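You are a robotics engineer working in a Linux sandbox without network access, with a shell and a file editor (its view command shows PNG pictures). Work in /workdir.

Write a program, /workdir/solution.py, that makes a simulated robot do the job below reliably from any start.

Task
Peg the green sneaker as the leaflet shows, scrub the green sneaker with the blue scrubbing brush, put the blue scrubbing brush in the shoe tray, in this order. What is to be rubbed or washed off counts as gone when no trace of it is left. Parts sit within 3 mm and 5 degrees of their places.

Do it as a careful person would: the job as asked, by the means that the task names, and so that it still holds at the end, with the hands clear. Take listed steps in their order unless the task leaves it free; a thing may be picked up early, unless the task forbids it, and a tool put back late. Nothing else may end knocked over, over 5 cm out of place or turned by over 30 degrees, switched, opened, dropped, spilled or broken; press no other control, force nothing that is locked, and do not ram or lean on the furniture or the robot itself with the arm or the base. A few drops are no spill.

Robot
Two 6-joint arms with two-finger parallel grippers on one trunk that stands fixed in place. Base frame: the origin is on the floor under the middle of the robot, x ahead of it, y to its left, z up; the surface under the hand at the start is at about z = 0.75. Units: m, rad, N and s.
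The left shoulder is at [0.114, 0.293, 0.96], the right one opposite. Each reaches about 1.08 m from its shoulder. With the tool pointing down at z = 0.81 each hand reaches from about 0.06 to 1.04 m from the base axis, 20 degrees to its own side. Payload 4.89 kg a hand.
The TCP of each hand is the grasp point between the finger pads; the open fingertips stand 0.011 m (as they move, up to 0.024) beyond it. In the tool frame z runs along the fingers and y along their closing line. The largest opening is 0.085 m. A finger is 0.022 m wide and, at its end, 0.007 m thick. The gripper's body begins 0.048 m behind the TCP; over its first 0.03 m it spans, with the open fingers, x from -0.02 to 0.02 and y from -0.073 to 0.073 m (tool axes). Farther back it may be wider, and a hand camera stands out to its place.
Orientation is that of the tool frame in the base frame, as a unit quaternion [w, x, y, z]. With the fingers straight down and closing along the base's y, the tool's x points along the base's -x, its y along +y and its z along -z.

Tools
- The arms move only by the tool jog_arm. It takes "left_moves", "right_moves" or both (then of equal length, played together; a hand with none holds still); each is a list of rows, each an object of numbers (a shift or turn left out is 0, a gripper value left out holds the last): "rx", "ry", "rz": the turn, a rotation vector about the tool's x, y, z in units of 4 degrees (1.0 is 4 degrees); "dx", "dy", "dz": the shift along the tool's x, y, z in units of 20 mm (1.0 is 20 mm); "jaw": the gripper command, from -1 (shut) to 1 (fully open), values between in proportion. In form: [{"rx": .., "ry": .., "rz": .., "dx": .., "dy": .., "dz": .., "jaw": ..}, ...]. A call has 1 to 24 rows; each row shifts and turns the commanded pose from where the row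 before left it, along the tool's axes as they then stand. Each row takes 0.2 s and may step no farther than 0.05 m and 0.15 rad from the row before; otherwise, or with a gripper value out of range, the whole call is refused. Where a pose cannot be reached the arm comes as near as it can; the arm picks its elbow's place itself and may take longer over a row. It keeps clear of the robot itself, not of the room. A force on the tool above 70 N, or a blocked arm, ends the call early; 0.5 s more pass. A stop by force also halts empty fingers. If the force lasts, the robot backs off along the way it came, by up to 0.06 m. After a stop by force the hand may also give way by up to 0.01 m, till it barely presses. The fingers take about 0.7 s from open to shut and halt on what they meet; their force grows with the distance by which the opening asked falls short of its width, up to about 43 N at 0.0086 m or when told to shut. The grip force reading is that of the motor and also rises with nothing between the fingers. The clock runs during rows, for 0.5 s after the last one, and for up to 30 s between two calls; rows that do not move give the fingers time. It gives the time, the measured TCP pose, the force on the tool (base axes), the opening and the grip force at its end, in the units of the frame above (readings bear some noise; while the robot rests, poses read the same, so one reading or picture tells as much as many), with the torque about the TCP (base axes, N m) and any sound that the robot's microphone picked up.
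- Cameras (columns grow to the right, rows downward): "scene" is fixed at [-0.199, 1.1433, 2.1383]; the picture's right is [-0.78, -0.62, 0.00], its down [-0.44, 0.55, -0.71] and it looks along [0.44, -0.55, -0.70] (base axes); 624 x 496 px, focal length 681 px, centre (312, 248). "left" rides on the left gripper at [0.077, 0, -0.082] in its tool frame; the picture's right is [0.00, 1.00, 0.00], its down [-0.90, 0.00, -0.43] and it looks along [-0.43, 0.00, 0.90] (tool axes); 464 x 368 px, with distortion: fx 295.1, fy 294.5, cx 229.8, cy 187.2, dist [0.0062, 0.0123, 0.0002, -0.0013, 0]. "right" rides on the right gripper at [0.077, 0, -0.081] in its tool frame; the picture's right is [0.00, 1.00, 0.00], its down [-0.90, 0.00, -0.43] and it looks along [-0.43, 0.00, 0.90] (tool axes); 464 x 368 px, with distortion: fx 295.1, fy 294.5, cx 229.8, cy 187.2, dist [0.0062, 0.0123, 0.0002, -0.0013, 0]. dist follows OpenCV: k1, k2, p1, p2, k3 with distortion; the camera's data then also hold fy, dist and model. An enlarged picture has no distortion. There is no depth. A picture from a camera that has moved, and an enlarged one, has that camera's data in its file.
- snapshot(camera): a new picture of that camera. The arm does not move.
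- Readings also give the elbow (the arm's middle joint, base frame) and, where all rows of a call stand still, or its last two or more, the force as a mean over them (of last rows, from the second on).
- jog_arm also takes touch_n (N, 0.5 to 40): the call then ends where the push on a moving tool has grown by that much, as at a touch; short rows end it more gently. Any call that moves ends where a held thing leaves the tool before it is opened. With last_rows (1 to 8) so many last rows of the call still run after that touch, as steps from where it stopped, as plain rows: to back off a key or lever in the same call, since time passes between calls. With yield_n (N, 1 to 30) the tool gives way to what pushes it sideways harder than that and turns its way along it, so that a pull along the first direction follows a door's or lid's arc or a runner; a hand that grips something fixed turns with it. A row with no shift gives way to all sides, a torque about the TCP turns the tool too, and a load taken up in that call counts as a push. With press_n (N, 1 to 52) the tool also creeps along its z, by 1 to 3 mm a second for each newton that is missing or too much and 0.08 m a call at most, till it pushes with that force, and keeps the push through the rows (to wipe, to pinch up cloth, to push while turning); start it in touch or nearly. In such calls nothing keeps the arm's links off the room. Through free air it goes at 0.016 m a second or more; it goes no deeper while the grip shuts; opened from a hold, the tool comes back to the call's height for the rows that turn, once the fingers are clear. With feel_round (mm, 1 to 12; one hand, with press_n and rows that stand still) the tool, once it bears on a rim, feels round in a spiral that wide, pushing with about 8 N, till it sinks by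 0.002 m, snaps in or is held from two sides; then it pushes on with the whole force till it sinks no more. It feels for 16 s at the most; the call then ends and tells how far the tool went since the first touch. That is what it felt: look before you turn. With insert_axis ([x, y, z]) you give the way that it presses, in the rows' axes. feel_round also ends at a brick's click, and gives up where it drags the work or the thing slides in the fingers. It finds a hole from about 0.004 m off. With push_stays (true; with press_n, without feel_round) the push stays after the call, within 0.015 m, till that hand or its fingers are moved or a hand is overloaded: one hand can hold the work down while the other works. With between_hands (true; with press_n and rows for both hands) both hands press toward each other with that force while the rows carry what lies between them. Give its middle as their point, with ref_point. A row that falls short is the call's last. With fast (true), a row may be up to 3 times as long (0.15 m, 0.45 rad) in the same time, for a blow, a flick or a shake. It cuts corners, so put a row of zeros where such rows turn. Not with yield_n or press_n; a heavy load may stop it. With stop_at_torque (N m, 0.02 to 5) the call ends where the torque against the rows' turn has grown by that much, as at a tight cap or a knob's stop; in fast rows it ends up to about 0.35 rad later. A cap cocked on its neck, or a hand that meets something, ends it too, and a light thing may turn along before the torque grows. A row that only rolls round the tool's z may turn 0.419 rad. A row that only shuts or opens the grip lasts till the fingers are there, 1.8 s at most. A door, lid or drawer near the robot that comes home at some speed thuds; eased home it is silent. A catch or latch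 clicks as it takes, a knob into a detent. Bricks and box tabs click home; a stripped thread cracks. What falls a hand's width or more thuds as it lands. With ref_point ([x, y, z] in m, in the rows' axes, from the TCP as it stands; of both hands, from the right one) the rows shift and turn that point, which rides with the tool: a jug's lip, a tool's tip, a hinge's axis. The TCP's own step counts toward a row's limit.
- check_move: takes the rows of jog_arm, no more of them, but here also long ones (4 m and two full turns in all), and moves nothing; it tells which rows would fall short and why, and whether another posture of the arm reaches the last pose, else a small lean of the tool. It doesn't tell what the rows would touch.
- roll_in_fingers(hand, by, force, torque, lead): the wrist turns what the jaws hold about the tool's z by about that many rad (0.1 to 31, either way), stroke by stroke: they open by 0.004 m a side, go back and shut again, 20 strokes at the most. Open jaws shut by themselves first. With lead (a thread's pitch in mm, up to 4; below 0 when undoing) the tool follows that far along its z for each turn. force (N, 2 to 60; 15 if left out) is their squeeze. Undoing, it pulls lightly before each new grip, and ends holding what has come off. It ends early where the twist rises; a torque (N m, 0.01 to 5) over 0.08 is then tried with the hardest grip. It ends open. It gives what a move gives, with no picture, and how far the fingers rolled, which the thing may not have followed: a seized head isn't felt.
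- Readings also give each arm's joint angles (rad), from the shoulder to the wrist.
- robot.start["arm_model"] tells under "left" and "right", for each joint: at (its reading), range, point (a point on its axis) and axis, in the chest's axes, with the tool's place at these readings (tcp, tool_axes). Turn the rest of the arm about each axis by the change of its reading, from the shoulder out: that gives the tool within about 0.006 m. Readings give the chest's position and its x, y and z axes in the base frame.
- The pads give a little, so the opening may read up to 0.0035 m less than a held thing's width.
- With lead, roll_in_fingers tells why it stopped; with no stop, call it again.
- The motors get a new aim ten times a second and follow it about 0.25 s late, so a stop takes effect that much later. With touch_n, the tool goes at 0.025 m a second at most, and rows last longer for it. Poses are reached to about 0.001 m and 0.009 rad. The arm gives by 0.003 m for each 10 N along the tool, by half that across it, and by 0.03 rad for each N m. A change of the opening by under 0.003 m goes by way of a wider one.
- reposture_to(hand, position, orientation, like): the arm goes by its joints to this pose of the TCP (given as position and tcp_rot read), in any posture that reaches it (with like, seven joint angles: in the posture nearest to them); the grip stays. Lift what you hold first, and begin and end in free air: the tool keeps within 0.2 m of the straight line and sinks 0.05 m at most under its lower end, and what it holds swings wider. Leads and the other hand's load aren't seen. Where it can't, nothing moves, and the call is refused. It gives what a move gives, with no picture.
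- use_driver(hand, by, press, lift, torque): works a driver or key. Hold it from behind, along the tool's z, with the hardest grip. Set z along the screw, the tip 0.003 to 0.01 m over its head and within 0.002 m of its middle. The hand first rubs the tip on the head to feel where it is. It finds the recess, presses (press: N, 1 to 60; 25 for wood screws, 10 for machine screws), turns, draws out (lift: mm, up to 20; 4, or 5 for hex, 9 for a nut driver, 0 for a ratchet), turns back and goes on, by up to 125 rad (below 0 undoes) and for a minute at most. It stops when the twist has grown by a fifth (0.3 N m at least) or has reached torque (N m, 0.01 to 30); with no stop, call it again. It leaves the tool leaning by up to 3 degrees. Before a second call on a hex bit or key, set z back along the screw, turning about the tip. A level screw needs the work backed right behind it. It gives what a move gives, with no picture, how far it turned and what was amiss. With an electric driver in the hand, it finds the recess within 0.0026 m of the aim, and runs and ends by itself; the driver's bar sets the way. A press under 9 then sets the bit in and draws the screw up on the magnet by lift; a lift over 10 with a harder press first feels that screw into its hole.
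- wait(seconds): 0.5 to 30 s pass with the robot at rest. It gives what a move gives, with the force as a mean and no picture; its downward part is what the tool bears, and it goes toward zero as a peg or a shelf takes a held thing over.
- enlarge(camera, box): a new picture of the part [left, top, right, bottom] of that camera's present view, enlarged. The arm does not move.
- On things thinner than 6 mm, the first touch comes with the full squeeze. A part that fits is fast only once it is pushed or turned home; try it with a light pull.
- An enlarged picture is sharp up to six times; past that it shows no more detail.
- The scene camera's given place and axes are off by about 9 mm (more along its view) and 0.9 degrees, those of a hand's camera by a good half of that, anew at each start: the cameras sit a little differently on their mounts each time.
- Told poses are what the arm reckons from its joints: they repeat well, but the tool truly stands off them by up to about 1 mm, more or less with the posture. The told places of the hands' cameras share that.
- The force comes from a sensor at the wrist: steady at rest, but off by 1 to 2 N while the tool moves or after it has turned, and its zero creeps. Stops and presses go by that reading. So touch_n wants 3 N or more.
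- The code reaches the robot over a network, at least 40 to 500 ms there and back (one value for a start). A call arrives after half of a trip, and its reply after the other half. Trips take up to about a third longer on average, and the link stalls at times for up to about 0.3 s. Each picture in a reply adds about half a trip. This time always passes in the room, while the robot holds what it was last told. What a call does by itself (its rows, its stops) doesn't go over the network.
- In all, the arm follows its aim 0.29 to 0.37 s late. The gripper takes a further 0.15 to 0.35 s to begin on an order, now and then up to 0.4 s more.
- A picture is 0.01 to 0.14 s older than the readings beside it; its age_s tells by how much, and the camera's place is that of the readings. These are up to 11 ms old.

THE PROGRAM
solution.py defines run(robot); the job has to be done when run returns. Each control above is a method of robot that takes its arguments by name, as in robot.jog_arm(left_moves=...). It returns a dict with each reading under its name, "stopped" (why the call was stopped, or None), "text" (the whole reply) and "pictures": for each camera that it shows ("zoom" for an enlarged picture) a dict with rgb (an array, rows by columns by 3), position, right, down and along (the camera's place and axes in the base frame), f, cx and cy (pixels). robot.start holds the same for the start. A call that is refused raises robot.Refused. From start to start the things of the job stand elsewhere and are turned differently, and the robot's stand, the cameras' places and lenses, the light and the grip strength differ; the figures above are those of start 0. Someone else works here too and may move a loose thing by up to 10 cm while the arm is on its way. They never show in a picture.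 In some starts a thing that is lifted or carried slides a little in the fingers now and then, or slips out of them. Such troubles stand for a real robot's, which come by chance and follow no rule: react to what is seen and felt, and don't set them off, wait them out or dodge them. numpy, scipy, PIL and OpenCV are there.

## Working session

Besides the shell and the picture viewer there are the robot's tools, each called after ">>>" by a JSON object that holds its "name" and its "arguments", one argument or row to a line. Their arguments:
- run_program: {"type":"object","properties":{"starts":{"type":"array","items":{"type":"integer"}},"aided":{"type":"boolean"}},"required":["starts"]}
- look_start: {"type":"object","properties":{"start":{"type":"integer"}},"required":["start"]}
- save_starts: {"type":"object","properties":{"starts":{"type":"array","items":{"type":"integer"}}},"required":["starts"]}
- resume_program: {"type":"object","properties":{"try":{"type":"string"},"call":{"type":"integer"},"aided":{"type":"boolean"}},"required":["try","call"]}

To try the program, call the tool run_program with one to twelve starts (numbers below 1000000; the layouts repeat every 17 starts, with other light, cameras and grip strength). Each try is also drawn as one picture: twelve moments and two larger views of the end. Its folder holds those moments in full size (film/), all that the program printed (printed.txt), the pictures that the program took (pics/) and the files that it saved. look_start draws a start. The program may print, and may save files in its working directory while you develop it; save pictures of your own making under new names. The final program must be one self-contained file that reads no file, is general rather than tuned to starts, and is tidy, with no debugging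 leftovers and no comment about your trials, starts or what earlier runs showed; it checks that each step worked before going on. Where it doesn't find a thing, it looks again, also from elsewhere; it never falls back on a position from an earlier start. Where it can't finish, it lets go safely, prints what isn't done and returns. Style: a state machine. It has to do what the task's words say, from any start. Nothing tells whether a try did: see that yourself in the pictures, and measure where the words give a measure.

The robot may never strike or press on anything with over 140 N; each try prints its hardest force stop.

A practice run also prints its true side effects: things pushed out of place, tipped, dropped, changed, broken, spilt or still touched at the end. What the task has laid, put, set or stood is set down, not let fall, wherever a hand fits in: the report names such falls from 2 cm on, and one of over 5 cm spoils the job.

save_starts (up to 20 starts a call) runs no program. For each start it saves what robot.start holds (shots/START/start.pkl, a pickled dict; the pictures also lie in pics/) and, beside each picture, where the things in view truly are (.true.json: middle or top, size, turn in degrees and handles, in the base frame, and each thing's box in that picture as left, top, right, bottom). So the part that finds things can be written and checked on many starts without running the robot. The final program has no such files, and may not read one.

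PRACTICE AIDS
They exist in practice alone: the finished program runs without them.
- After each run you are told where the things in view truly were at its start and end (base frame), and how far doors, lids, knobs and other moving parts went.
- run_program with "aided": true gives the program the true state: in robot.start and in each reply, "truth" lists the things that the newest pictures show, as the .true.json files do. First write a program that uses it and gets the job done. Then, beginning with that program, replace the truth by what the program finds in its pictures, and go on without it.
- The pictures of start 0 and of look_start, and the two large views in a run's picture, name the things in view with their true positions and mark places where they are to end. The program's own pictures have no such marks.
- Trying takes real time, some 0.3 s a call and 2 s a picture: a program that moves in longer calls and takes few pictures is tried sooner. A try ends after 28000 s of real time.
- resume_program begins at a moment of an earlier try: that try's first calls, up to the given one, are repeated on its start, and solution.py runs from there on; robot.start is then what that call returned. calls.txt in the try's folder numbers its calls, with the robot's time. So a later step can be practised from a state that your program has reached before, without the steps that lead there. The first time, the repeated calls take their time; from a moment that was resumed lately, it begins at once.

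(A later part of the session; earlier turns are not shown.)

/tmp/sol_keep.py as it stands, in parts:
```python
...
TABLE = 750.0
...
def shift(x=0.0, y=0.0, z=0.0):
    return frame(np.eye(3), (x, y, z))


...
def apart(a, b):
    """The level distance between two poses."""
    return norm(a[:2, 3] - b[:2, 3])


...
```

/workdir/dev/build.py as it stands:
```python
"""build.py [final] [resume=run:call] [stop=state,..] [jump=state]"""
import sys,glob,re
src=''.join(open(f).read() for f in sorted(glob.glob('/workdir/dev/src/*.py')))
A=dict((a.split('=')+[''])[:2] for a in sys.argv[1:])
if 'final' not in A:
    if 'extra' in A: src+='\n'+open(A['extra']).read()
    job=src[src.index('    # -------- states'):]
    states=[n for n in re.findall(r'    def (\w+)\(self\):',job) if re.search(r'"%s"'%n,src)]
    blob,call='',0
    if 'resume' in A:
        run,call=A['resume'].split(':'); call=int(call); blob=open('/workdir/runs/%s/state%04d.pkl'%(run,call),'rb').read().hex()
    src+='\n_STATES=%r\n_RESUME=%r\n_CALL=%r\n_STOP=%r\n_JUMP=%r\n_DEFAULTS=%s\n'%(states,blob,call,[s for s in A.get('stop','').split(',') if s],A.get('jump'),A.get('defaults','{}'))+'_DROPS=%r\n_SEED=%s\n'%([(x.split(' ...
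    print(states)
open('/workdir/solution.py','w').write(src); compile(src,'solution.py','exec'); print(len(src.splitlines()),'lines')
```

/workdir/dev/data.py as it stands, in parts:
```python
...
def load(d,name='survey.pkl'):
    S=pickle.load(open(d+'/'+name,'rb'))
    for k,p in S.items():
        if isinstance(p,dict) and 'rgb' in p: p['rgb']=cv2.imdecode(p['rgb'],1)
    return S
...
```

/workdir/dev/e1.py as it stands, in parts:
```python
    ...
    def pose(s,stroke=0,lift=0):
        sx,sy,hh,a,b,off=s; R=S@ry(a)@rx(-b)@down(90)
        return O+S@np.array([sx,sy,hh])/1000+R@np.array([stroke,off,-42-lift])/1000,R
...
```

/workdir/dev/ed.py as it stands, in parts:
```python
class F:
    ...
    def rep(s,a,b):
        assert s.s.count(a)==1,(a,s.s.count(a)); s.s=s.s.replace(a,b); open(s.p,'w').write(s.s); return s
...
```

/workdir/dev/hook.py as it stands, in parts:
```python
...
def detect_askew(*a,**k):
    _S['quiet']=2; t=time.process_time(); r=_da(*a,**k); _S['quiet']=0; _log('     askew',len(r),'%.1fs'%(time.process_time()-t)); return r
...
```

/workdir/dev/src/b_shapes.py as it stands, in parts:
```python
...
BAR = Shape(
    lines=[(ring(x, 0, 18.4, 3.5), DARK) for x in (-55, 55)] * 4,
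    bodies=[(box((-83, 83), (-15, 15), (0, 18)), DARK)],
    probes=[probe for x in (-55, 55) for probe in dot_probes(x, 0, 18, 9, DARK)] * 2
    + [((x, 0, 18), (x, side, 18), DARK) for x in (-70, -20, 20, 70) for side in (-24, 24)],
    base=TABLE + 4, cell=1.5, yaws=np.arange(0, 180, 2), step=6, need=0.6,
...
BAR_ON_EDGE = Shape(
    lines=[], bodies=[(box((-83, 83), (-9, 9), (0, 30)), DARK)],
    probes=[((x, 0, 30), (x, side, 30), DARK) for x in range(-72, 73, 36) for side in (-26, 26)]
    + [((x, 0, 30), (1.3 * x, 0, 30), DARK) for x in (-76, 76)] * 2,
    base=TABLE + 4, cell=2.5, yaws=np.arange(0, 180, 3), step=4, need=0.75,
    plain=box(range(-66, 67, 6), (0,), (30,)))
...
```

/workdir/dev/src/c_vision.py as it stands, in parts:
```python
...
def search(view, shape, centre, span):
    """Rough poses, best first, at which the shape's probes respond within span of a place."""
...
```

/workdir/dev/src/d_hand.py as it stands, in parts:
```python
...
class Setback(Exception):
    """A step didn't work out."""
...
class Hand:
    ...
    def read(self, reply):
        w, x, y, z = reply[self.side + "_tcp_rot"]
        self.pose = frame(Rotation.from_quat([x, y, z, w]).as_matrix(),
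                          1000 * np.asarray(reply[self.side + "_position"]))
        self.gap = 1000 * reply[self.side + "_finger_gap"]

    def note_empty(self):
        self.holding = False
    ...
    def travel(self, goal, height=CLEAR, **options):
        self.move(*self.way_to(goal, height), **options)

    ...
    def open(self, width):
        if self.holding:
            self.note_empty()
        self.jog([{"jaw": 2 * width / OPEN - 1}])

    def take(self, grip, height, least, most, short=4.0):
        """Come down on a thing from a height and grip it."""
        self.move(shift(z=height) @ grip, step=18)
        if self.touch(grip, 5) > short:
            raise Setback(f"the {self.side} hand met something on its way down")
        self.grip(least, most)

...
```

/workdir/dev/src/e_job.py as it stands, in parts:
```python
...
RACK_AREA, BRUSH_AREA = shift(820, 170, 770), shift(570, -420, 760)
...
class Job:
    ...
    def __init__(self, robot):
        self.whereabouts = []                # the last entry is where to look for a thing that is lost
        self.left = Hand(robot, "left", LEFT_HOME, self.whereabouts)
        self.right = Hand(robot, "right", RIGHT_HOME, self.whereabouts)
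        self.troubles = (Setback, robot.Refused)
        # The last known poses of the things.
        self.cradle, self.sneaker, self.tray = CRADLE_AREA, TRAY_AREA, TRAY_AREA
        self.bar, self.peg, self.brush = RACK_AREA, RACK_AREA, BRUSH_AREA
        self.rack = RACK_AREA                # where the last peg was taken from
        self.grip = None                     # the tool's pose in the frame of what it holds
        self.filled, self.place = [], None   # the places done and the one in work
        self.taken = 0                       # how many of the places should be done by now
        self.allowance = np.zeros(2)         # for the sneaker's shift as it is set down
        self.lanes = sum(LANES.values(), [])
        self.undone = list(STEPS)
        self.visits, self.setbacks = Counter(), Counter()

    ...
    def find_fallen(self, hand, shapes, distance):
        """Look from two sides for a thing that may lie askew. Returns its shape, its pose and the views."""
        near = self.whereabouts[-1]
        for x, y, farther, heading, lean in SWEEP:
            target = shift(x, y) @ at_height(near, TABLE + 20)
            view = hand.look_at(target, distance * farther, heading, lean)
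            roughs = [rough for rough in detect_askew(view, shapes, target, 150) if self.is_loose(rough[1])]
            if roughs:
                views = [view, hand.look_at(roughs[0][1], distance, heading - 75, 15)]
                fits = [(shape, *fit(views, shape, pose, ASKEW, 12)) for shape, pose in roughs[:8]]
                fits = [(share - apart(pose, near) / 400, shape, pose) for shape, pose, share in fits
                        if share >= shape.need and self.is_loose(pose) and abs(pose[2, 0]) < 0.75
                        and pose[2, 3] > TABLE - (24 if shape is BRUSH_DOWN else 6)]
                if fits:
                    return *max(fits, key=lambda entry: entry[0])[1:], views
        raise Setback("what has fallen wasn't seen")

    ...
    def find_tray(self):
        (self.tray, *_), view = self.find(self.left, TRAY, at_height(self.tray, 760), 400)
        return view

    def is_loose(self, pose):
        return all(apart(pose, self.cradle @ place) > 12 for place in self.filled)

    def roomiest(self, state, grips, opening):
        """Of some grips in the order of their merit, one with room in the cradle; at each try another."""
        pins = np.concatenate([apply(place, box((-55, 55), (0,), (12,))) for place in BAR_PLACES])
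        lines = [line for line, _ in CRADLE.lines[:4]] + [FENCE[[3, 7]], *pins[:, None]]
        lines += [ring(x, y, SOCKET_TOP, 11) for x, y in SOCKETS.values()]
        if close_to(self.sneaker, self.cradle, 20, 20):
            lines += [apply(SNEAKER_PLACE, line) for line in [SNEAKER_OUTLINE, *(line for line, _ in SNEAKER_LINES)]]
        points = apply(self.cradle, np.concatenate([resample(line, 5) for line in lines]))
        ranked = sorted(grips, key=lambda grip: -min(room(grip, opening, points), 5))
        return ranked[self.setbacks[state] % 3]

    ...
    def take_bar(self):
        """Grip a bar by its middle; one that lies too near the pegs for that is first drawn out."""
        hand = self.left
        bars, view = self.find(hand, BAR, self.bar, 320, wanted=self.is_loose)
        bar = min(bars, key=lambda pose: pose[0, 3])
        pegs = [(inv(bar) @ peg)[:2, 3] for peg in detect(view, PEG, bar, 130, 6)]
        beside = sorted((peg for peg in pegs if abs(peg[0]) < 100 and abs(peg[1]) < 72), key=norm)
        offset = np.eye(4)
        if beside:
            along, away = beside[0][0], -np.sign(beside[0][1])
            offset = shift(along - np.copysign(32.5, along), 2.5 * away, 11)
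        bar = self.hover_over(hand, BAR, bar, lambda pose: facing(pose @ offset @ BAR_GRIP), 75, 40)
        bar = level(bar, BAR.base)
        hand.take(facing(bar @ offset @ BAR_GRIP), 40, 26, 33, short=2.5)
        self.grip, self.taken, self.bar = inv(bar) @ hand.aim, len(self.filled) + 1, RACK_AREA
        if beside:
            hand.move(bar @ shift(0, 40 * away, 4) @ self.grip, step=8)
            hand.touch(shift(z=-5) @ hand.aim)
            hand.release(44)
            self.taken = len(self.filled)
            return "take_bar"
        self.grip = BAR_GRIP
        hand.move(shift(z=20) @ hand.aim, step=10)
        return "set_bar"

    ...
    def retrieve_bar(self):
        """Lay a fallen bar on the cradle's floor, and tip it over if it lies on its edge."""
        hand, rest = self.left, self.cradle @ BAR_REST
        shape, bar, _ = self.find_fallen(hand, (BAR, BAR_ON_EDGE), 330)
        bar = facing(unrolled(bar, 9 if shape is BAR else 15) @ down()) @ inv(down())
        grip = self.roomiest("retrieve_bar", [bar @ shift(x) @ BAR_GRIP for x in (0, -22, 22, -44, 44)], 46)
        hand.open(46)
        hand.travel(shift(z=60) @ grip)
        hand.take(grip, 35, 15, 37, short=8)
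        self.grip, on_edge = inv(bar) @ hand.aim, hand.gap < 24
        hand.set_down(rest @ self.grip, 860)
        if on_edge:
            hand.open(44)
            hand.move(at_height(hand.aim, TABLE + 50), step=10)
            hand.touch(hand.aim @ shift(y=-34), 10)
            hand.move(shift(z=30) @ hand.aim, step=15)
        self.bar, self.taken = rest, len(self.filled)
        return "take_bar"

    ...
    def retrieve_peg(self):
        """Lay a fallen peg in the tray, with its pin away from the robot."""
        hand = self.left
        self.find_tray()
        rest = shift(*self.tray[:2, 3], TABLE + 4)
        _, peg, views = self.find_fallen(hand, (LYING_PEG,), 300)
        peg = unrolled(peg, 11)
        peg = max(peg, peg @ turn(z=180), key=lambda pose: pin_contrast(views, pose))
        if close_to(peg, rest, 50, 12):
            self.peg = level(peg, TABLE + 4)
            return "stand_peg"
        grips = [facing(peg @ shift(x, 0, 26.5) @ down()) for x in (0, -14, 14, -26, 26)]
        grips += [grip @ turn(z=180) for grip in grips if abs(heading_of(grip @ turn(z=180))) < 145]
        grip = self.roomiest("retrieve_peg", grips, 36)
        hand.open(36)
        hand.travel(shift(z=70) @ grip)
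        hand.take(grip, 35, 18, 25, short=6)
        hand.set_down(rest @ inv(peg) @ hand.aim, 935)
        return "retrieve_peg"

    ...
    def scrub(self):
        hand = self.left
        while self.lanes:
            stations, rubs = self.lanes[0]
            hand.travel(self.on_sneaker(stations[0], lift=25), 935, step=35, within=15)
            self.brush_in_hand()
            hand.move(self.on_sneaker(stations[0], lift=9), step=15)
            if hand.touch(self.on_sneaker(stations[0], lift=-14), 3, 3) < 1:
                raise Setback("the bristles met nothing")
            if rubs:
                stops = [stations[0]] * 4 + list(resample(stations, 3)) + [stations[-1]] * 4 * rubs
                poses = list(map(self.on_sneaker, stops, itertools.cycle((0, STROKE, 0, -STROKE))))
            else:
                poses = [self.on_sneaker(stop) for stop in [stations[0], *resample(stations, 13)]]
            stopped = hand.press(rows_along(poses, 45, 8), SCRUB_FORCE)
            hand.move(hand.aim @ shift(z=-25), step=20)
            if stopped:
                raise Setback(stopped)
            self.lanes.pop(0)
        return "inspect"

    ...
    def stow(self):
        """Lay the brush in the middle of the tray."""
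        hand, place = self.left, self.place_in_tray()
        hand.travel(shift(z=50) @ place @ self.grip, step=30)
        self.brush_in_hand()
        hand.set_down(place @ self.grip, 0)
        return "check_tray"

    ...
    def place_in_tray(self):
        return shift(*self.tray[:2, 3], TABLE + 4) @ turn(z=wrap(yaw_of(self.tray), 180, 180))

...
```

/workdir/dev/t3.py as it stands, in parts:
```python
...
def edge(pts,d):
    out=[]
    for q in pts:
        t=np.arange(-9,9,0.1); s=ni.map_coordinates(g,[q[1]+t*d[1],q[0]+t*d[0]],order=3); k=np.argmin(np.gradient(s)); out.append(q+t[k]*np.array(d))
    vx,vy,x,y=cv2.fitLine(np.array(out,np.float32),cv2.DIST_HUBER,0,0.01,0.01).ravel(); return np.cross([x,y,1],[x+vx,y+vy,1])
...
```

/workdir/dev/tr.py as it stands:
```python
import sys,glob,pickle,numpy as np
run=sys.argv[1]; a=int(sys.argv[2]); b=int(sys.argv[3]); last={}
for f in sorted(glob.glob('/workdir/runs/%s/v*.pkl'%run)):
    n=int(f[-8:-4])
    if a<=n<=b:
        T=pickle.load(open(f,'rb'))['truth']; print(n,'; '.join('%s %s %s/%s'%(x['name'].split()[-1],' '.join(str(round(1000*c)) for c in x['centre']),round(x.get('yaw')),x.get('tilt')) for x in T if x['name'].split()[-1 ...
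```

```bash
cd /workdir/dev; python tr.py 039_start43 0 24 bar peg; echo; python tr.py 042_start77 0 24 bar peg; python - <<'E'
import glob,re,numpy as np,pickle
for d in sorted(glob.glob('/workdir/runs/0[2-4]*')):
    try: L=open(d+'/log.txt').read().splitlines()
    except: continue
    if not L or 'STATE survey' not in L[0]: continue
    n=[int(l.split()[0]) for l in L if 'STATE set_bar' in l]
    if not n: continue
    P=[]
    for f in sorted(glob.glob(d+'/v*.pkl')):
        k=int(f[-8:-4])
        if k<n[0]-3:
            b=sorted((round(1000*x['centre'][0]),round(1000*x['centre'][1]),round(x['yaw'])) for x in pickle.load(open(f,'rb'))['truth'] if x['name']=='rest bar')
            if len(b)==2 and (not P or P[-1][1]!=b): P.append((k,b))
    print(d.split('/')[-1],P)
E
```

```text
3 bar 727 246 763 -176/0; bar 795 270 763 1/0; peg 847 336 802 -89/0; peg 847 271 802 -89/0; peg 848 206 802 -89/0
5 bar 727 246 763 -176/0; bar 795 270 763 1/0; peg 847 336 802 -89/0; peg 847 271 802 -89/0; peg 848 206 802 -89/0
7 bar 727 246 763 -176/0; bar 795 270 763 1/0; peg 847 336 802 -89/0; peg 847 271 802 -89/0; peg 848 206 802 -89/0
9 bar 727 246 763 -176/0; bar 795 270 763 1/0; peg 847 336 802 -89/0; peg 847 271 802 -89/0; peg 848 206 802 -89/0
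11 bar 727 246 763 -176/0; bar 795 270 763 1/0; peg 847 336 802 -89/0; peg 847 271 802 -89/0; peg 848 206 802 -89/0
13 bar 727 246 763 -176/0; bar 795 270 763 1/0; peg 847 336 802 -89/0; peg 847 271 802 -89/0; peg 848 206 802 -89/0
15 bar 727 246 763 -176/0; bar 795 270 763 1/0; peg 847 336 802 -89/0; peg 847 271 802 -89/0; peg 848 206 802 -89/0
17 bar 727 246 763 -176/0; bar 795 270 763 1/0; peg 847 336 802 -89/0; peg 847 271 802 -89/0; peg 848 206 802 -89/0
19 bar 727 246 763 -176/0; bar 795 270 763 1/0; peg 847 336 802 -89/0; peg 847 271 802 -89/0; peg 848 206 802 -89/0
21 bar 727 246 763 -176/0; bar 795 270 763 1/0; peg 847 336 802 -89/0; peg 847 271 802 -89/0; peg 848 206 802 -89/0
23 bar 727 246 763 -176/0; bar 795 270 763 1/0; peg 847 336 802 -89/0; peg 847 271 802 -89/0; peg 848 206 802 -89/0

3 bar 727 246 763 -176/0; bar 795 270 763 1/0; peg 847 336 802 -89/0; peg 847 271 802 -89/0; peg 848 206 802 -89/0
5 bar 727 246 763 -176/0; bar 795 270 763 1/0; peg 847 336 802 -89/0; peg 847 271 802 -89/0; peg 848 206 802 -89/0
7 bar 727 246 763 -176/0; bar 795 270 763 1/0; peg 847 336 802 -89/0; peg 847 271 802 -89/0; peg 848 206 802 -89/0
9 bar 727 246 763 -176/0; bar 795 270 763 1/0; peg 847 336 802 -89/0; peg 847 271 802 -89/0; peg 848 206 802 -89/0
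11 bar 727 246 763 -176/0; bar 795 270 763 1/0; peg 847 336 802 -89/0; peg 847 271 802 -89/0; peg 848 206 802 -89/0
13 bar 727 246 763 -176/0; bar 795 270 763 1/0; peg 847 336 802 -89/0; peg 847 271 802 -89/0; peg 848 206 802 -89/0
15 bar 727 246 763 -176/0; bar 795 270 763 1/0; peg 847 336 802 -89/0; peg 847 271 802 -89/0; peg 848 206 802 -89/0
17 bar 727 246 763 -176/0; bar 795 270 763 1/0; peg 847 336 802 -89/0; peg 847 271 802 -89/0; peg 848 206 802 -89/0
19 bar 727 246 763 -176/0; bar 795 270 763 1/0; peg 847 336 802 -89/0; peg 847 271 802 -89/0; peg 848 206 802 -89/0
21 bar 727 246 763 -176/0; bar 795 270 763 1/0; peg 847 336 802 -89/0; peg 847 271 802 -89/0; peg 848 206 802 -89/0
23 bar 727 246 763 -176/0; bar 795 270 763 1/0; peg 847 336 802 -89/0; peg 847 271 802 -89/0; peg 848 206 802 -89/0
021_start43 [(3, [(727, 246, -176), (795, 270, 1)])]
021_start45 [(3, [(769, 173, -3), (823, 170, -3)]), (31, [(733, 174, -2), (776, 172, -3)])]
021_start53 [(3, [(831, 70, 0), (885, 70, 0)])]
022_start38 [(3, [(729, 118, 0), (783, 118, 0)])]
022_start43 [(3, [(727, 246, -176), (795, 270, 1)])]
022_start45 [(3, [(769, 173, -3), (823, 170, -3)])]
022_start53 [(3, [(831, 70, 0), (885, 70, 0)])]
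023_start28 [(3, [(769, 173, -3), (823, 170, -3)])]
023_start36 [(3, [(831, 70, 0), (885, 70, 0)])]
023_start43 [(3, [(727, 246, -176), (795, 270, 1)])]
023_start45 [(3, [(769, 173, -3), (823, 170, -3)])]
024_start28 [(3, [(769, 173, -3), (823, 170, -3)])]
024_start36 [(3, [(831, 70, 0), (885, 70, 0)])]
024_start43 [(3, [(727, 246, -176), (795, 270, 1)])]
024_start45 [(3, [(769, 173, -3), (823, 170, -3)])]
029_start20 [(3, [(831, 220, 0), (885, 220, 0)])]
029_start23 [(3, [(771, 63, 4), (825, 67, 4)])]
029_start36 [(3, [(831, 70, 0), (885, 70, 0)])]
029_start43 [(3, [(727, 246, -176), (795, 270, 1)])]
036_start49 [(3, [(830, 272, -3), (884, 270, -3)])]
036_start57 [(3, [(771, 63, 4), (825, 67, 4)])]
036_start61 [(3, [(830, 124, 0), (884, 124, 0)])]
036_start62 [(3, [(769, 173, -3), (823, 170, -3)])]
038_start57 [(3, [(771, 63, 4), (825, 67, 4)])]
038_start62 [(3, [(769, 173, -3), (823, 170, -3)])]
038_start70 [(3, [(831, 70, 0), (885, 70, 0)])]
038_start72 [(3, [(729, 118, 0), (783, 118, 0)])]
039_start43 [(3, [(727, 246, -176), (795, 270, 1)])]
039_start45 [(3, [(769, 173, -3), (823, 170, -3)])]
039_start68 [(3, [(789, 208, 5), (843, 213, 5)])]
039_start69 [(3, [(781, 220, 0), (835, 220, 0)])]
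039_start71 [(3, [(831, 220, 0), (885, 220, 0)])]
039_start73 [(3, [(736, 116, 4), (790, 120, 4)])]
039_start75 [(3, [(785, 166, 0), (839, 166, 0)])]
039_start76 [(3, [(781, 170, 0), (835, 170, 0)])]
042_start77 [(3, [(727, 246, -176), (795, 270, 1)])]
042_start78 [(3, [(830, 124, 0), (884, 124, 0)])]
042_start79 [(3, [(769, 173, -3), (823, 170, -3)])]
042_start80 [(3, [(731, 220, 0), (785, 220, 0)])]
042_start81 [(3, [(777, 121, -3), (831, 118, -3)])]
042_start82 [(3, [(754, 121, -1), (808, 120, -1)])]
042_start83 [(3, [(830, 272, -3), (884, 270, -3)])]
042_start84 [(3, [(765, 220, -1), (819, 219, -1)])]
```

```bash
cd /workdir/dev; cat ed.py; python - <<'E'
exec(open('/workdir/dev/ed.py').read())
d=F('d')
d.rep('''        self.gap = 1000 * reply[self.side + "_finger_gap"]
''','''        self.gap = 1000 * reply[self.side + "_finger_gap"]
        self.force = norm(reply[self.side + "_contact_force"])
''')
d.rep('''            if stopped:
                raise Setback(stopped)
            misses''','''            if stopped or self.force > 14:
                raise Setback(stopped or f"something is in the {self.side} hand's way")
            misses''')
e=F('e')
e.rep('''        self.rack = RACK_AREA                # where the last peg was taken from
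''','''        self.rack = RACK_AREA                # where the last peg was taken from
        self.spares = []                     # the bars that were left in the rack
''')
e.rep('''            roughs = [rough for rough in detect_askew(view, shapes, target, 150) if self.is_loose(rough[1])]
''','''            roughs = [rough for rough in detect_askew(view, shapes, target, 150) if self.is_astray(rough[1])]
''')
e.rep('''if share >= shape.need and self.is_loose(pose) and abs(pose[2, 0]) < 0.75''','''if share >= shape.need and self.is_astray(pose) and abs(pose[2, 0]) < 0.75''')
e.rep('''    def roomiest(self''','''    def is_astray(self, pose):
        return self.is_loose(pose) and all(apart(pose, spare) > 12 for spare in self.spares)

    def roomiest(self''')
e.rep('''        bar = min(bars, key=lambda pose: pose[0, 3])
''','''        bar, *self.spares = sorted(bars, key=lambda pose: pose[0, 3])
''')
e.rep('''        shape, bar, _ = self.find_fallen(hand, (BAR, BAR_ON_EDGE), 330)
''','''        shape, bar, _ = self.find_fallen(hand, (BAR, BAR_ON_EDGE), 330)
        if shape is BAR and bar[2, 3] < TABLE + 7 and (inv(self.cradle) @ bar)[1, 3] > 140:
            self.taken = len(self.filled)
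            return "take_bar"
''')
e.rep('''        """Lay a fallen bar on the cradle's floor, and tip it over if it lies on its edge."""''','''        """Lay a fallen bar on the cradle's floor, unless it is back in the rack; tip it if it is on its edge."""''')
e.rep('''        hand.take(grip, 35, 15, 37, short=8)''','''        hand.take(grip, 60, 15, 37, short=8)''')
e.rep('''        hand, place = self.left, self.place_in_tray()
        hand.travel(shift(z=50)''','''        self.find_tray()
        hand, place = self.left, self.place_in_tray()
        hand.travel(shift(z=50)''')
E
python build.py drops=set_bar:1:2:20,set_peg:1:0:16,hand_over:1:2:30 seed=1; python chk.py | tail -3
```

```text
class F:
    def __init__(s,name): import glob; s.p=glob.glob('/workdir/dev/src/%s_*.py'%name)[0]; s.s=open(s.p).read()
    def rep(s,a,b):
        assert s.s.count(a)==1,(a,s.s.count(a)); s.s=s.s.replace(a,b); open(s.p,'w').write(s.s); return s
    def between(s,a,b,new):
        i=s.s.index(a); j=s.s.index(b,i); s.s=s.s[:i]+new+s.s[j:]; open(s.p,'w').write(s.s); return s
['survey', 'check_bars', 'take_bar', 'set_bar', 'retrieve_bar', 'check_sneaker', 'retrieve_sneaker', 'take_sneaker', 'lay_sneaker', 'check_pegs', 'take_peg', 'set_peg', 'retrieve_peg', 'stand_peg', 'take_brush', 'hand_over', 'retrieve_brush', 'scrub', 'inspect', 'stow', 'check_tray']
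1407 lines
unused globals ['dot_probes', 'run', 'sys']
unused attrs ['blueness', 'call', 'dot_probes', 'errors', 'g', 'grip_for', 'layer', 'misses', 'moved']
long []
```

```bash
cd /workdir/dev; python - <<'E'
exec(open('/workdir/dev/ed.py').read())
e=F('e')
e.rep('''> 140:
            self.taken = len(self.filled)
''','''> 140:
            self.bar, self.taken = bar, len(self.filled)
''')
E
python build.py drops=set_bar:1:2:20,set_peg:1:0:16,hand_over:1:2:30 seed=1
```

```text
['survey', 'check_bars', 'take_bar', 'set_bar', 'retrieve_bar', 'check_sneaker', 'retrieve_sneaker', 'take_sneaker', 'lay_sneaker', 'check_pegs', 'take_peg', 'set_peg', 'retrieve_peg', 'stand_peg', 'take_brush', 'hand_over', 'retrieve_brush', 'scrub', 'inspect', 'stow', 'check_tray']
1407 lines
```

>>> {"name": "run_program", "arguments": {
  "starts": [85,86,87,88,89,90,91,92],
  "aided": true
}}

```text
start 85: the program ran to its end; ended at 454 s after 287 calls; force stops 0; side effects: none; picture: runs/043_start85/film.png
truly, at the start (base frame, m): scrubbing cradle middle [0.615, 0.115, 0.779], turned -90.0 degrees; rest bar middle [0.789, 0.208, 0.763], turned 5.0 degrees; rest bar middle [0.843, 0.213, 0.763], turned 5.0 degrees; holding peg middle [0.888, 0.283, 0.802], turned -85.0 degrees; holding peg middle [0.894, 0.218, 0.802], turned -85.0 degrees; holding peg middle [0.9, 0.153, 0.802], turned -85.0 degrees; green sneaker middle [0.66, 0.446, 0.804], turned 0.0 degrees; blue scrubbing brush middle [0.575, -0.393, 0.765], turned -106.0 degrees; new stud middle [0.578, 0.623, 0.776], turned -90.0 degrees; shoe tray middle [0.66, 0.445, 0.756], turned -90.0 degrees; new stud middle [0.632, 0.623, 0.776], turned -90.0 degrees; new stud middle [0.578, 0.677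, 0.776], turned -90.0 degrees; stud block middle [0.605, 0.65, 0.759], turned -90.0 degrees; new stud middle [0.632, 0.677, 0.776], turned -90.0 degrees
truly, at the end (base frame, m): scrubbing cradle middle [0.615, 0.115, 0.779], turned -90.0 degrees; rest bar middle [0.614, 0.064, 0.763], turned 90.0 degrees; holding peg middle [0.888, 0.283, 0.802], turned -85.0 degrees; holding peg middle [0.894, 0.218, 0.802], turned -85.0 degrees; holding peg middle [0.687, 0.294, 0.798], turned -123.0 degrees; green sneaker middle [0.612, 0.114, 0.822], turned -90.0 degrees; blue scrubbing brush middle [0.575, -0.393, 0.765], turned -106.0 degrees; shoe tray top [0.659, 0.447, 0.754], turned -90.0 degrees; new stud middle [0.578, 0.623, 0.776], turned -90.0 degrees; shoe tray middle [0.659, 0.447, 0.756], turned -90.0 degrees; new stud middle [0.632, 0.623, 0.776], turned -90.0 degrees; new stud middle [0.578, 0.677, 0.776], turned -90.0 degrees; stud block middle [0.605, 0.65, 0.759], turned -90.0 degrees; new stud middle [0.632, 0.677, 0.776], turned -90.0 degrees
truly, parts that move: soap pump slides from 0 (shut) to 10 (open) mm: -0 at the start, -0 to -0 on the way, -0 at the end; white cleaner spray button slides from 0 (shut) to 4 (open) mm: -0 at the start, -0 to -0 on the way, -0 at the end
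Setback in set_bar: the left hand lost what it held
Setback in set_peg: the left hand lost what it held
Setback in retrieve_peg: what has fallen wasn't seen
Setback in retrieve_peg: what has fallen wasn't seen
Setback in retrieve_peg: what has fallen wasn't seen
Setback in retrieve_peg: what has fallen wasn't seen
Setback in retrieve_peg: what has fallen wasn't seen
Not done: pegging the sneaker; scrubbing the sneaker; putting the brush in the tray

start 86: the program ran to its end; ended at 300 s after 200 calls; force stops 0; side effects: none; picture: runs/043_start86/film.png
truly, at the start (base frame, m): scrubbing cradle middle [0.597, 0.117, 0.779], turned -90.0 degrees; rest bar middle [0.781, 0.22, 0.763], turned 0.0 degrees; rest bar middle [0.835, 0.22, 0.763], turned 0.0 degrees; holding peg middle [0.887, 0.285, 0.802], turned -90.0 degrees; holding peg middle [0.887, 0.22, 0.802], turned -90.0 degrees; holding peg middle [0.887, 0.155, 0.802], turned -90.0 degrees; green sneaker middle [0.652, 0.47, 0.804], turned 0.0 degrees; blue scrubbing brush middle [0.565, -0.399, 0.765], turned -123.0 degrees; black-bristled shoe brush middle [0.781, 0.019, 0.768], turned -108.0 degrees; brass wire brush middle [0.772, -0.151, 0.76], turned -83.0 degrees; right red sneaker middle [0.735, -0.247, 0.801], turned -41.0 degrees; new stud middle [0.578, 0.623, 0.776], turned -90.0 degrees; worn stud middle [0.593, 0.813, 0.91], turned -90.0 degrees; black detail brush middle [0.795, -0.174, 0.76], turned -85.0 degrees; new stud middle [0.632, 0.623, 0.776], turned -90.0 degrees; worn stud middle [0.643, 0.813, 0.91], turned -90.0 degrees
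truly, at the end (base frame, m): scrubbing cradle middle [0.597, 0.117, 0.779], turned -90.0 degrees; rest bar middle [0.597, 0.066, 0.763], turned 90.0 degrees; rest bar middle [0.596, 0.218, 0.763], turned 90.0 degrees; holding peg middle [0.887, 0.285, 0.802], turned -90.0 degrees; holding peg middle [0.887, 0.22, 0.802], turned -90.0 degrees; holding peg middle [0.626, 0.297, 0.765], turned -89.0 degrees; green sneaker middle [0.595, 0.118, 0.822], turned -90.0 degrees; blue scrubbing brush middle [0.565, -0.399, 0.765], turned -123.0 degrees; shoe tray top [0.651, 0.471, 0.754], turned -90.0 degrees; black-bristled shoe brush middle [0.781, 0.019, 0.768], turned -108.0 degrees; brass wire brush middle [0.772, -0.151, 0.76], turned -83.0 degrees; right red sneaker middle [0.735, -0.247, 0.801], turned -41.0 degrees; black detail brush middle [0.795, -0.174, 0.76], turned -85.0 degrees; new stud middle [0.578, 0.623, 0.776], turned -90.0 degrees; worn stud middle [0.593, 0.813, 0.91], turned -90.0 degrees; new stud middle [0.632, 0.623, 0.776], turned -90.0 degrees
truly, parts that move: soap pump slides from 0 (shut) to 10 (open) mm: -0 at the start, -0 to -0 on the way, -0 at the end
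Setback in set_bar: the part doesn't go home
Setback in set_peg: the left hand lost what it held
Setback in retrieve_peg: the left hand met something on its way down
Setback in retrieve_peg: the left hand met something on its way down
Setback in retrieve_peg: the left hand met something on its way down
Setback in retrieve_peg: the left hand met something on its way down
Setback in retrieve_peg: the left hand met something on its way down
Not done: pegging the sneaker; scrubbing the sneaker; putting the brush in the tray

start 87: the program ran to its end; ended at 470 s after 253 calls; force stops 0; side effects: none; picture: runs/043_start87/film.png
truly, at the start (base frame, m): scrubbing cradle middle [0.656, -0.026, 0.779], turned -92.0 degrees; rest bar middle [0.831, 0.07, 0.763], turned 0.0 degrees; rest bar middle [0.885, 0.07, 0.763], turned 0.0 degrees; holding peg middle [0.937, 0.135, 0.802], turned -90.0 degrees; holding peg middle [0.937, 0.07, 0.802], turned -90.0 degrees; holding peg middle [0.937, 0.005, 0.802], turned -90.0 degrees; green sneaker middle [0.71, 0.296, 0.804], turned 0.0 degrees; blue scrubbing brush middle [0.609, -0.554, 0.765], turned -101.0 degrees; new stud middle [0.628, 0.473, 0.776], turned -90.0 degrees; new stud middle [0.682, 0.473, 0.776], turned -90.0 degrees; new stud middle [0.628, 0.527, 0.776], turned -90.0 degrees; shoe tray middle [0.71, 0.295, 0.756], turned -90.0 degrees; stud block middle [0.655, 0.5, 0.759], turned -90.0 degrees; new stud middle [0.682, 0.527, 0.776], turned -90.0 degrees; black-bristled shoe brush middle [0.831, -0.13, 0.768], turned -108.0 degrees; right red sneaker middle [0.785, -0.396, 0.801], turned -41.0 degrees
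truly, at the end (base frame, m): scrubbing cradle middle [0.656, -0.026, 0.779], turned -92.0 degrees; rest bar middle [0.654, -0.076, 0.763], turned 88.0 degrees; rest bar middle [0.658, 0.074, 0.763], turned 88.0 degrees; holding peg middle [0.937, 0.135, 0.802], turned -90.0 degrees; holding peg middle [0.937, 0.07, 0.802], turned -90.0 degrees; holding peg middle [0.718, 0.295, 0.765], turned -90.0 degrees; green sneaker middle [0.652, -0.025, 0.822], turned -92.0 degrees; blue scrubbing brush middle [0.609, -0.554, 0.765], turned -101.0 degrees; shoe tray top [0.709, 0.296, 0.754], turned -90.0 degrees; new stud middle [0.628, 0.473, 0.776], turned -90.0 degrees; new stud middle [0.628, 0.527, 0.776], turned -90.0 degrees; shoe tray middle [0.709, 0.296, 0.756], turned -90.0 degrees; stud block middle [0.655, 0.5, 0.759], turned -90.0 degrees; black-bristled shoe brush middle [0.831, -0.13, 0.768], turned -108.0 degrees; right red sneaker middle [0.785, -0.396, 0.801], turned -41.0 degrees; brass wire brush middle [0.822, -0.301, 0.76], turned -83.0 degrees
truly, parts that move: soap pump slides from 0 (shut) to 10 (open) mm: -0 at the start, -0 to -0 on the way, -0 at the end
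Setback in set_bar: the left hand lost what it held
Setback in set_peg: the left hand lost what it held
Setback in stand_peg: the left hand can't get where it has to
Setback in stand_peg: the left hand can't get where it has to
Setback in stand_peg: the left hand can't get where it has to
Setback in stand_peg: the left hand can't get where it has to
Setback in stand_peg: the left hand can't get where it has to
Not done: pegging the sneaker; scrubbing the sneaker; putting the brush in the tray

start 88: the program ran to its end; ended at 502 s after 271 calls; force stops 0; side effects: none; picture: runs/043_start88/film.png
truly, at the start (base frame, m): scrubbing cradle middle [0.66, 0.119, 0.779], turned -90.0 degrees; rest bar middle [0.831, 0.22, 0.763], turned 0.0 degrees; rest bar middle [0.885, 0.22, 0.763], turned 0.0 degrees; holding peg middle [0.937, 0.285, 0.802], turned -90.0 degrees; holding peg middle [0.937, 0.22, 0.802], turned -90.0 degrees; holding peg middle [0.937, 0.155, 0.802], turned -90.0 degrees; green sneaker middle [0.708, 0.464, 0.804], turned 2.0 degrees; blue scrubbing brush middle [0.565, -0.318, 0.765], turned 89.0 degrees; right red sneaker middle [0.785, -0.247, 0.801], turned -41.0 degrees; black-bristled shoe brush middle [0.831, 0.019, 0.768], turned -108.0 degrees; brass wire brush middle [0.822, -0.151, 0.76], turned -83.0 degrees; black detail brush middle [0.845, -0.174, 0.76], turned -85.0 degrees
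truly, at the end (base frame, m): scrubbing cradle middle [0.659, 0.11, 0.779], turned -91.0 degrees; rest bar middle [0.658, 0.059, 0.763], turned 89.0 degrees; rest bar middle [0.662, 0.21, 0.763], turned 89.0 degrees; holding peg middle [0.937, 0.285, 0.802], turned -90.0 degrees; holding peg middle [0.937, 0.22, 0.802], turned -90.0 degrees; holding peg middle [0.687, 0.267, 0.796], turned -145.0 degrees; green sneaker middle [0.656, 0.109, 0.822], turned -92.0 degrees; blue scrubbing brush middle [0.565, -0.318, 0.765], turned 89.0 degrees; shoe tray top [0.708, 0.465, 0.754], turned -88.0 degrees; right red sneaker middle [0.785, -0.247, 0.801], turned -41.0 degrees; black-bristled shoe brush middle [0.831, 0.019, 0.768], turned -108.0 degrees; brass wire brush middle [0.822, -0.151, 0.76], turned -83.0 degrees; black detail brush middle [0.845, -0.174, 0.76], turned -85.0 degrees
Setback in set_bar: the left hand lost what it held
Setback in set_bar: the left hand lost what it held
Setback in set_peg: the left hand lost what it held
Setback in retrieve_peg: what has fallen wasn't seen
Setback in retrieve_peg: what has fallen wasn't seen
Setback in retrieve_peg: what has fallen wasn't seen
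Setback in retrieve_peg: what has fallen wasn't seen
Setback in retrieve_peg: the left hand gripped 33 mm of nothing known
Not done: pegging the sneaker; scrubbing the sneaker; putting the brush in the tray

start 89: the program ran to its end; ended at 698 s after 434 calls; force stops 0; side effects: scrub brush on the floor; scrub brush was dropped, not set down; picture: runs/043_start89/film.png
truly, at the start (base frame, m): scrubbing cradle middle [0.565, 0.015, 0.779], turned -90.0 degrees; rest bar middle [0.729, 0.118, 0.763], turned 0.0 degrees; rest bar middle [0.783, 0.118, 0.763], turned 0.0 degrees; holding peg middle [0.835, 0.183, 0.802], turned -90.0 degrees; holding peg middle [0.835, 0.118, 0.802], turned -90.0 degrees; holding peg middle [0.836, 0.053, 0.802], turned -90.0 degrees; green sneaker middle [0.593, 0.352, 0.804], turned 2.0 degrees; blue scrubbing brush middle [0.523, -0.496, 0.765], turned -111.0 degrees; shoe tray top [0.593, 0.352, 0.754], turned -88.0 degrees; worn stud middle [0.593, 0.713, 0.91], turned -90.0 degrees; worn stud middle [0.543, 0.713, 0.91], turned -90.0 degrees; new stud middle [0.582, 0.523, 0.776], turned -90.0 degrees; new stud middle [0.582, 0.577, 0.776], turned -90.0 degrees; new stud middle [0.528, 0.523, 0.776], turned -90.0 degrees; new stud middle [0.528, 0.577, 0.776], turned -90.0 degrees; stud block middle [0.555, 0.55, 0.759], turned -90.0 degrees
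truly, at the end (base frame, m): scrubbing cradle middle [0.565, 0.015, 0.779], turned -90.0 degrees; rest bar middle [0.564, -0.036, 0.763], turned 90.0 degrees; rest bar middle [0.565, 0.114, 0.763], turned 90.0 degrees; holding peg middle [0.61, 0.01, 0.801], turned 49.0 degrees; holding peg middle [0.51, -0.149, 0.8], turned 14.0 degrees; holding peg middle [0.542, 0.178, 0.8], turned -40.0 degrees; green sneaker middle [0.563, 0.012, 0.822], turned -92.0 degrees; blue scrubbing brush middle [0.106, -0.226, 0.015], turned -161.0 degrees; shoe tray top [0.593, 0.353, 0.754], turned -88.0 degrees; new stud middle [0.582, 0.523, 0.776], turned -90.0 degrees; new stud middle [0.582, 0.577, 0.776], turned -90.0 degrees; new stud middle [0.528, 0.523, 0.776], turned -90.0 degrees; new stud middle [0.528, 0.577, 0.776], turned -90.0 degrees; stud block middle [0.555, 0.55, 0.759], turned -90.0 degrees; rugby boot middle [0.57, 0.792, 0.859], turned -90.0 degrees; shoe tray middle [0.593, 0.353, 0.756], turned -88.0 degrees
truly, parts that move: soap pump slides from 0 (shut) to 10 (open) mm: -0 at the start, -0 to -0 on the way, -0 at the end; white cleaner spray button slides from 0 (shut) to 4 (open) mm: -0 at the start, -0 to -0 on the way, -0 at the end
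Setback in set_bar: the left hand lost what it held
Setback in set_peg: the left hand lost what it held
Setback in retrieve_peg: what has fallen wasn't seen
Setback in retrieve_peg: what has fallen wasn't seen
Setback in hand_over: the right hand lost what it held
Setback in retrieve_brush: what has fallen wasn't seen
Setback in retrieve_brush: what has fallen wasn't seen
Setback in retrieve_brush: what has fallen wasn't seen
Setback in retrieve_brush: something is in the right hand's way
Setback in retrieve_brush: what has fallen wasn't seen
Not done: scrubbing the sneaker; putting the brush in the tray

start 90: the program ran to its end; ended at 664 s after 416 calls; force stops 0; side effects: none; picture: runs/043_start90/film.png
truly, at the start (base frame, m): scrubbing cradle middle [0.565, 0.015, 0.779], turned -90.0 degrees; rest bar middle [0.736, 0.116, 0.763], turned 4.0 degrees; rest bar middle [0.79, 0.12, 0.763], turned 4.0 degrees; holding peg middle [0.837, 0.188, 0.802], turned -86.0 degrees; holding peg middle [0.842, 0.123, 0.802], turned -86.0 degrees; holding peg middle [0.846, 0.058, 0.802], turned -86.0 degrees; green sneaker middle [0.61, 0.346, 0.804], turned 0.0 degrees; blue scrubbing brush middle [0.515, -0.5, 0.765], turned -109.0 degrees; worn stud middle [0.593, 0.713, 0.91], turned -90.0 degrees; new stud middle [0.528, 0.523, 0.776], turned -90.0 degrees; new stud middle [0.582, 0.523, 0.776], turned -90.0 degrees; new stud middle [0.528, 0.577, 0.776], turned -90.0 degrees; new stud middle [0.582, 0.577, 0.776], turned -90.0 degrees; stud block middle [0.555, 0.55, 0.759], turned -90.0 degrees; shoe tray middle [0.61, 0.345, 0.756], turned -90.0 degrees; rugby boot middle [0.57, 0.792, 0.859], turned -90.0 degrees
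truly, at the end (base frame, m): scrubbing cradle middle [0.563, 0.016, 0.779], turned -90.0 degrees; rest bar middle [0.563, -0.035, 0.763], turned 91.0 degrees; rest bar middle [0.563, 0.115, 0.763], turned 90.0 degrees; holding peg middle [0.54, 0.179, 0.8], turned -168.0 degrees; holding peg middle [0.51, -0.148, 0.8], turned 18.0 degrees; holding peg middle [0.594, 0.194, 0.765], turned -92.0 degrees; green sneaker middle [0.561, 0.017, 0.822], turned -90.0 degrees; blue scrubbing brush middle [0.515, -0.5, 0.765], turned -109.0 degrees; shoe tray top [0.609, 0.339, 0.754], turned -88.0 degrees; new stud middle [0.528, 0.523, 0.776], turned -90.0 degrees; new stud middle [0.582, 0.523, 0.776], turned -90.0 degrees; new stud middle [0.528, 0.577, 0.776], turned -90.0 degrees; new stud middle [0.582, 0.577, 0.776], turned -90.0 degrees; stud block middle [0.555, 0.55, 0.759], turned -90.0 degrees; shoe tray middle [0.609, 0.339, 0.756], turned -88.0 degrees; rugby boot middle [0.57, 0.792, 0.859], turned -90.0 degrees
truly, parts that move: soap pump slides from 0 (shut) to 10 (open) mm: -0 at the start, -0 to -0 on the way, -0 at the end; white cleaner spray button slides from 0 (shut) to 4 (open) mm: -0 at the start, -0 to -0 on the way, -0 at the end
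Setback in set_bar: the left hand lost what it held
Setback in lay_sneaker: the left hand lost what it held
Setback in set_peg: the left hand lost what it held
Setback in retrieve_peg: something is in the left hand's way
Setback in take_peg: what was looked for wasn't seen
Setback in take_peg: what was looked for wasn't seen
Setback in take_peg: what was looked for wasn't seen
Setback in take_peg: what was looked for wasn't seen
Setback in take_peg: what was looked for wasn't seen
Not done: pegging the sneaker; scrubbing the sneaker; putting the brush in the tray

start 91: the program ran to its end; ended at 488 s after 237 calls; force stops 0; side effects: none; picture: runs/043_start91/film.png
truly, at the start (base frame, m): scrubbing cradle middle [0.615, -0.035, 0.779], turned -90.0 degrees; rest bar middle [0.771, 0.063, 0.763], turned 4.0 degrees; rest bar middle [0.825, 0.067, 0.763], turned 4.0 degrees; holding peg middle [0.873, 0.135, 0.802], turned -86.0 degrees; holding peg middle [0.877, 0.07, 0.802], turned -86.0 degrees; holding peg middle [0.881, 0.005, 0.802], turned -86.0 degrees; green sneaker middle [0.648, 0.303, 0.804], turned -2.0 degrees; blue scrubbing brush middle [0.559, -0.533, 0.765], turned -105.0 degrees; shoe tray middle [0.648, 0.302, 0.756], turned -92.0 degrees; new stud middle [0.578, 0.473, 0.776], turned -90.0 degrees; new stud middle [0.632, 0.473, 0.776], turned -90.0 degrees; black-bristled shoe brush middle [0.781, -0.131, 0.768], turned -108.0 degrees; new stud middle [0.578, 0.527, 0.776], turned -90.0 degrees; stud block middle [0.605, 0.5, 0.759], turned -90.0 degrees; new stud middle [0.632, 0.527, 0.776], turned -90.0 degrees; brass wire brush middle [0.772, -0.301, 0.76], turned -83.0 degrees
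truly, at the end (base frame, m): scrubbing cradle middle [0.615, -0.035, 0.779], turned -90.0 degrees; rest bar middle [0.616, -0.087, 0.763], turned 90.0 degrees; rest bar middle [0.616, 0.065, 0.763], turned 90.0 degrees; holding peg middle [0.873, 0.135, 0.802], turned -86.0 degrees; holding peg middle [0.877, 0.07, 0.802], turned -86.0 degrees; holding peg middle [0.654, 0.3, 0.765], turned -90.0 degrees; green sneaker middle [0.612, -0.035, 0.822], turned -90.0 degrees; blue scrubbing brush middle [0.559, -0.533, 0.765], turned -105.0 degrees; shoe tray top [0.647, 0.304, 0.754], turned -92.0 degrees; shoe tray middle [0.647, 0.304, 0.756], turned -92.0 degrees; black-bristled shoe brush middle [0.781, -0.131, 0.768], turned -108.0 degrees; stud block middle [0.605, 0.5, 0.759], turned -90.0 degrees; brass wire brush middle [0.772, -0.301, 0.76], turned -83.0 degrees
truly, parts that move: soap pump slides from 0 (shut) to 10 (open) mm: -0 at the start, -0 to -0 on the way, -0 at the end; white cleaner spray button slides from 0 (shut) to 4 (open) mm: -0 at the start, -0 to -0 on the way, -0 at the end
Setback in set_bar: the left hand lost what it held
Setback in set_peg: the left hand lost what it held
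Setback in stand_peg: the left hand can't get where it has to
Setback in stand_peg: the left hand can't get where it has to
Setback in stand_peg: the left hand can't get where it has to
Setback in stand_peg: the left hand can't get where it has to
Setback in stand_peg: the left hand can't get where it has to
Not done: pegging the sneaker; scrubbing the sneaker; putting the brush in the tray

start 92: the program ran to its end; ended at 317 s after 221 calls; force stops 0; side effects: none; picture: runs/043_start92/film.png
truly, at the start (base frame, m): scrubbing cradle middle [0.615, 0.065, 0.779], turned -90.0 degrees; rest bar middle [0.785, 0.166, 0.763], turned 0.0 degrees; rest bar middle [0.839, 0.167, 0.763], turned 0.0 degrees; holding peg middle [0.891, 0.232, 0.802], turned -90.0 degrees; holding peg middle [0.891, 0.167, 0.802], turned -90.0 degrees; holding peg middle [0.892, 0.102, 0.802], turned -90.0 degrees; green sneaker middle [0.66, 0.396, 0.804], turned 0.0 degrees; blue scrubbing brush middle [0.584, -0.448, 0.765], turned -110.0 degrees; new stud middle [0.578, 0.573, 0.776], turned -90.0 degrees; new stud middle [0.632, 0.573, 0.776], turned -90.0 degrees; worn stud middle [0.593, 0.763, 0.91], turned -90.0 degrees; new stud middle [0.578, 0.627, 0.776], turned -90.0 degrees; stud block middle [0.605, 0.6, 0.759], turned -90.0 degrees; new stud middle [0.632, 0.627, 0.776], turned -90.0 degrees; shoe tray middle [0.66, 0.395, 0.756], turned -90.0 degrees; rugby boot middle [0.619, 0.842, 0.859], turned -90.0 degrees
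truly, at the end (base frame, m): scrubbing cradle middle [0.615, 0.065, 0.779], turned -90.0 degrees; rest bar middle [0.615, 0.014, 0.763], turned 90.0 degrees; holding peg middle [0.892, 0.232, 0.802], turned -90.0 degrees; holding peg middle [0.892, 0.167, 0.802], turned -90.0 degrees; holding peg middle [0.589, 0.248, 0.779], turned 85.0 degrees; green sneaker middle [0.613, 0.066, 0.822], turned -90.0 degrees; blue scrubbing brush middle [0.584, -0.448, 0.765], turned -110.0 degrees; shoe tray top [0.659, 0.397, 0.754], turned -90.0 degrees; new stud middle [0.578, 0.573, 0.776], turned -90.0 degrees; new stud middle [0.632, 0.573, 0.776], turned -90.0 degrees; worn stud middle [0.593, 0.763, 0.91], turned -90.0 degrees; new stud middle [0.578, 0.627, 0.776], turned -90.0 degrees; stud block middle [0.605, 0.6, 0.759], turned -90.0 degrees; new stud middle [0.632, 0.627, 0.776], turned -90.0 degrees; shoe tray middle [0.659, 0.397, 0.756], turned -90.0 degrees; rugby boot middle [0.619, 0.842, 0.859], turned -90.0 degrees
truly, parts that move: soap pump slides from 0 (shut) to 10 (open) mm: -0 at the start, -0 to -0 on the way, -0 at the end; white cleaner spray button slides from 0 (shut) to 4 (open) mm: -0 at the start, -0 to -0 on the way, -0 at the end
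Setback in set_bar: the left hand lost what it held
Setback in set_peg: the left hand lost what it held
Setback in retrieve_peg: the left hand met something on its way down
Setback in retrieve_peg: the left hand met something on its way down
Setback in retrieve_peg: the left hand met something on its way down
Setback in retrieve_peg: the left hand met something on its way down
Setback in retrieve_peg: the left hand met something on its way down
Not done: pegging the sneaker; scrubbing the sneaker; putting the brush in the tray
```

```bash
cd /workdir/dev; python - <<'E'
import glob,re,numpy as np
for d in sorted(glob.glob('/workdir/runs/0[1-4]*')):
    try: L=open(d+'/log.txt').read().splitlines()
    except: continue
    if not L or 'STATE survey' not in L[0]: continue
    out=[]; st=''; forced=False
    for l in L:
        if 'STATE' in l: st=l.split()[-1]
        if 'FORCED' in l: forced=True
        if 'SETBACK' in l and 'lost' in l:
            if not forced: out.append('%s:%s:LOST'%(l.split()[0],st))
            forced=False
        m=re.search(r'in_hand (\w+).*slid \[(.*)\]',l)
        if m:
            v=np.array(m.group(2).split(),float)
            lim={'BRUSH_DOWN':12,'SNEAKER':9}.get(m.group(1),4)
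            if (abs(v[3:]).max()>lim or (m.group(1) in('PEG','BAR') and abs(v[:3]).max()>4)) and not forced: out.append('%s:%s%s'%(l.split()[0],st,v.round().astype(int).tolist()))
    if out: print(d.split('/')[-1],' '.join(out).replace(', ',','))
E
```

```text
019_start34 49:bars[-2,0,1,0,5,0]
019_start37 48:bars[5,0,-3,0,-3,0]
021_start45 40:set_bar[1,0,-5,0,0,0]
022_start43 63:set_bar:LOST
022_start45 29:set_bar:LOST
022_start53 157:set_peg[-3,0,-5,0,-3,0] 168:set_peg[6,1,-8,0,-8,0]
023_start45 29:set_bar:LOST
024_start43 85:lay_sneaker[17,0,-36,-1,-12,1]
024_start45 29:set_bar:LOST
029_start43 139:set_peg:LOST
036_start49 311:stow[-14,0,-24,0,17,0]
039_start43 85:lay_sneaker[47,2,-24,-1,-31,-4]
039_start45 83:lay_sneaker[43,2,-23,-1,-29,-3]
039_start71 29:set_bar:LOST 44:retrieve_bar:LOST
039_start75 149:set_peg[-1,0,-8,0,0,0]
042_start77 31:set_bar:LOST
042_start81 29:set_bar:LOST 127:lay_sneaker[35,3,-20,-1,-23,-4]
043_start88 91:set_bar:LOST
043_start90 116:lay_sneaker[40,0,-23,-2,-27,-3] 117:lay_sneaker:LOST 267:stand_peg[8,0,3,0,-9,0]
```

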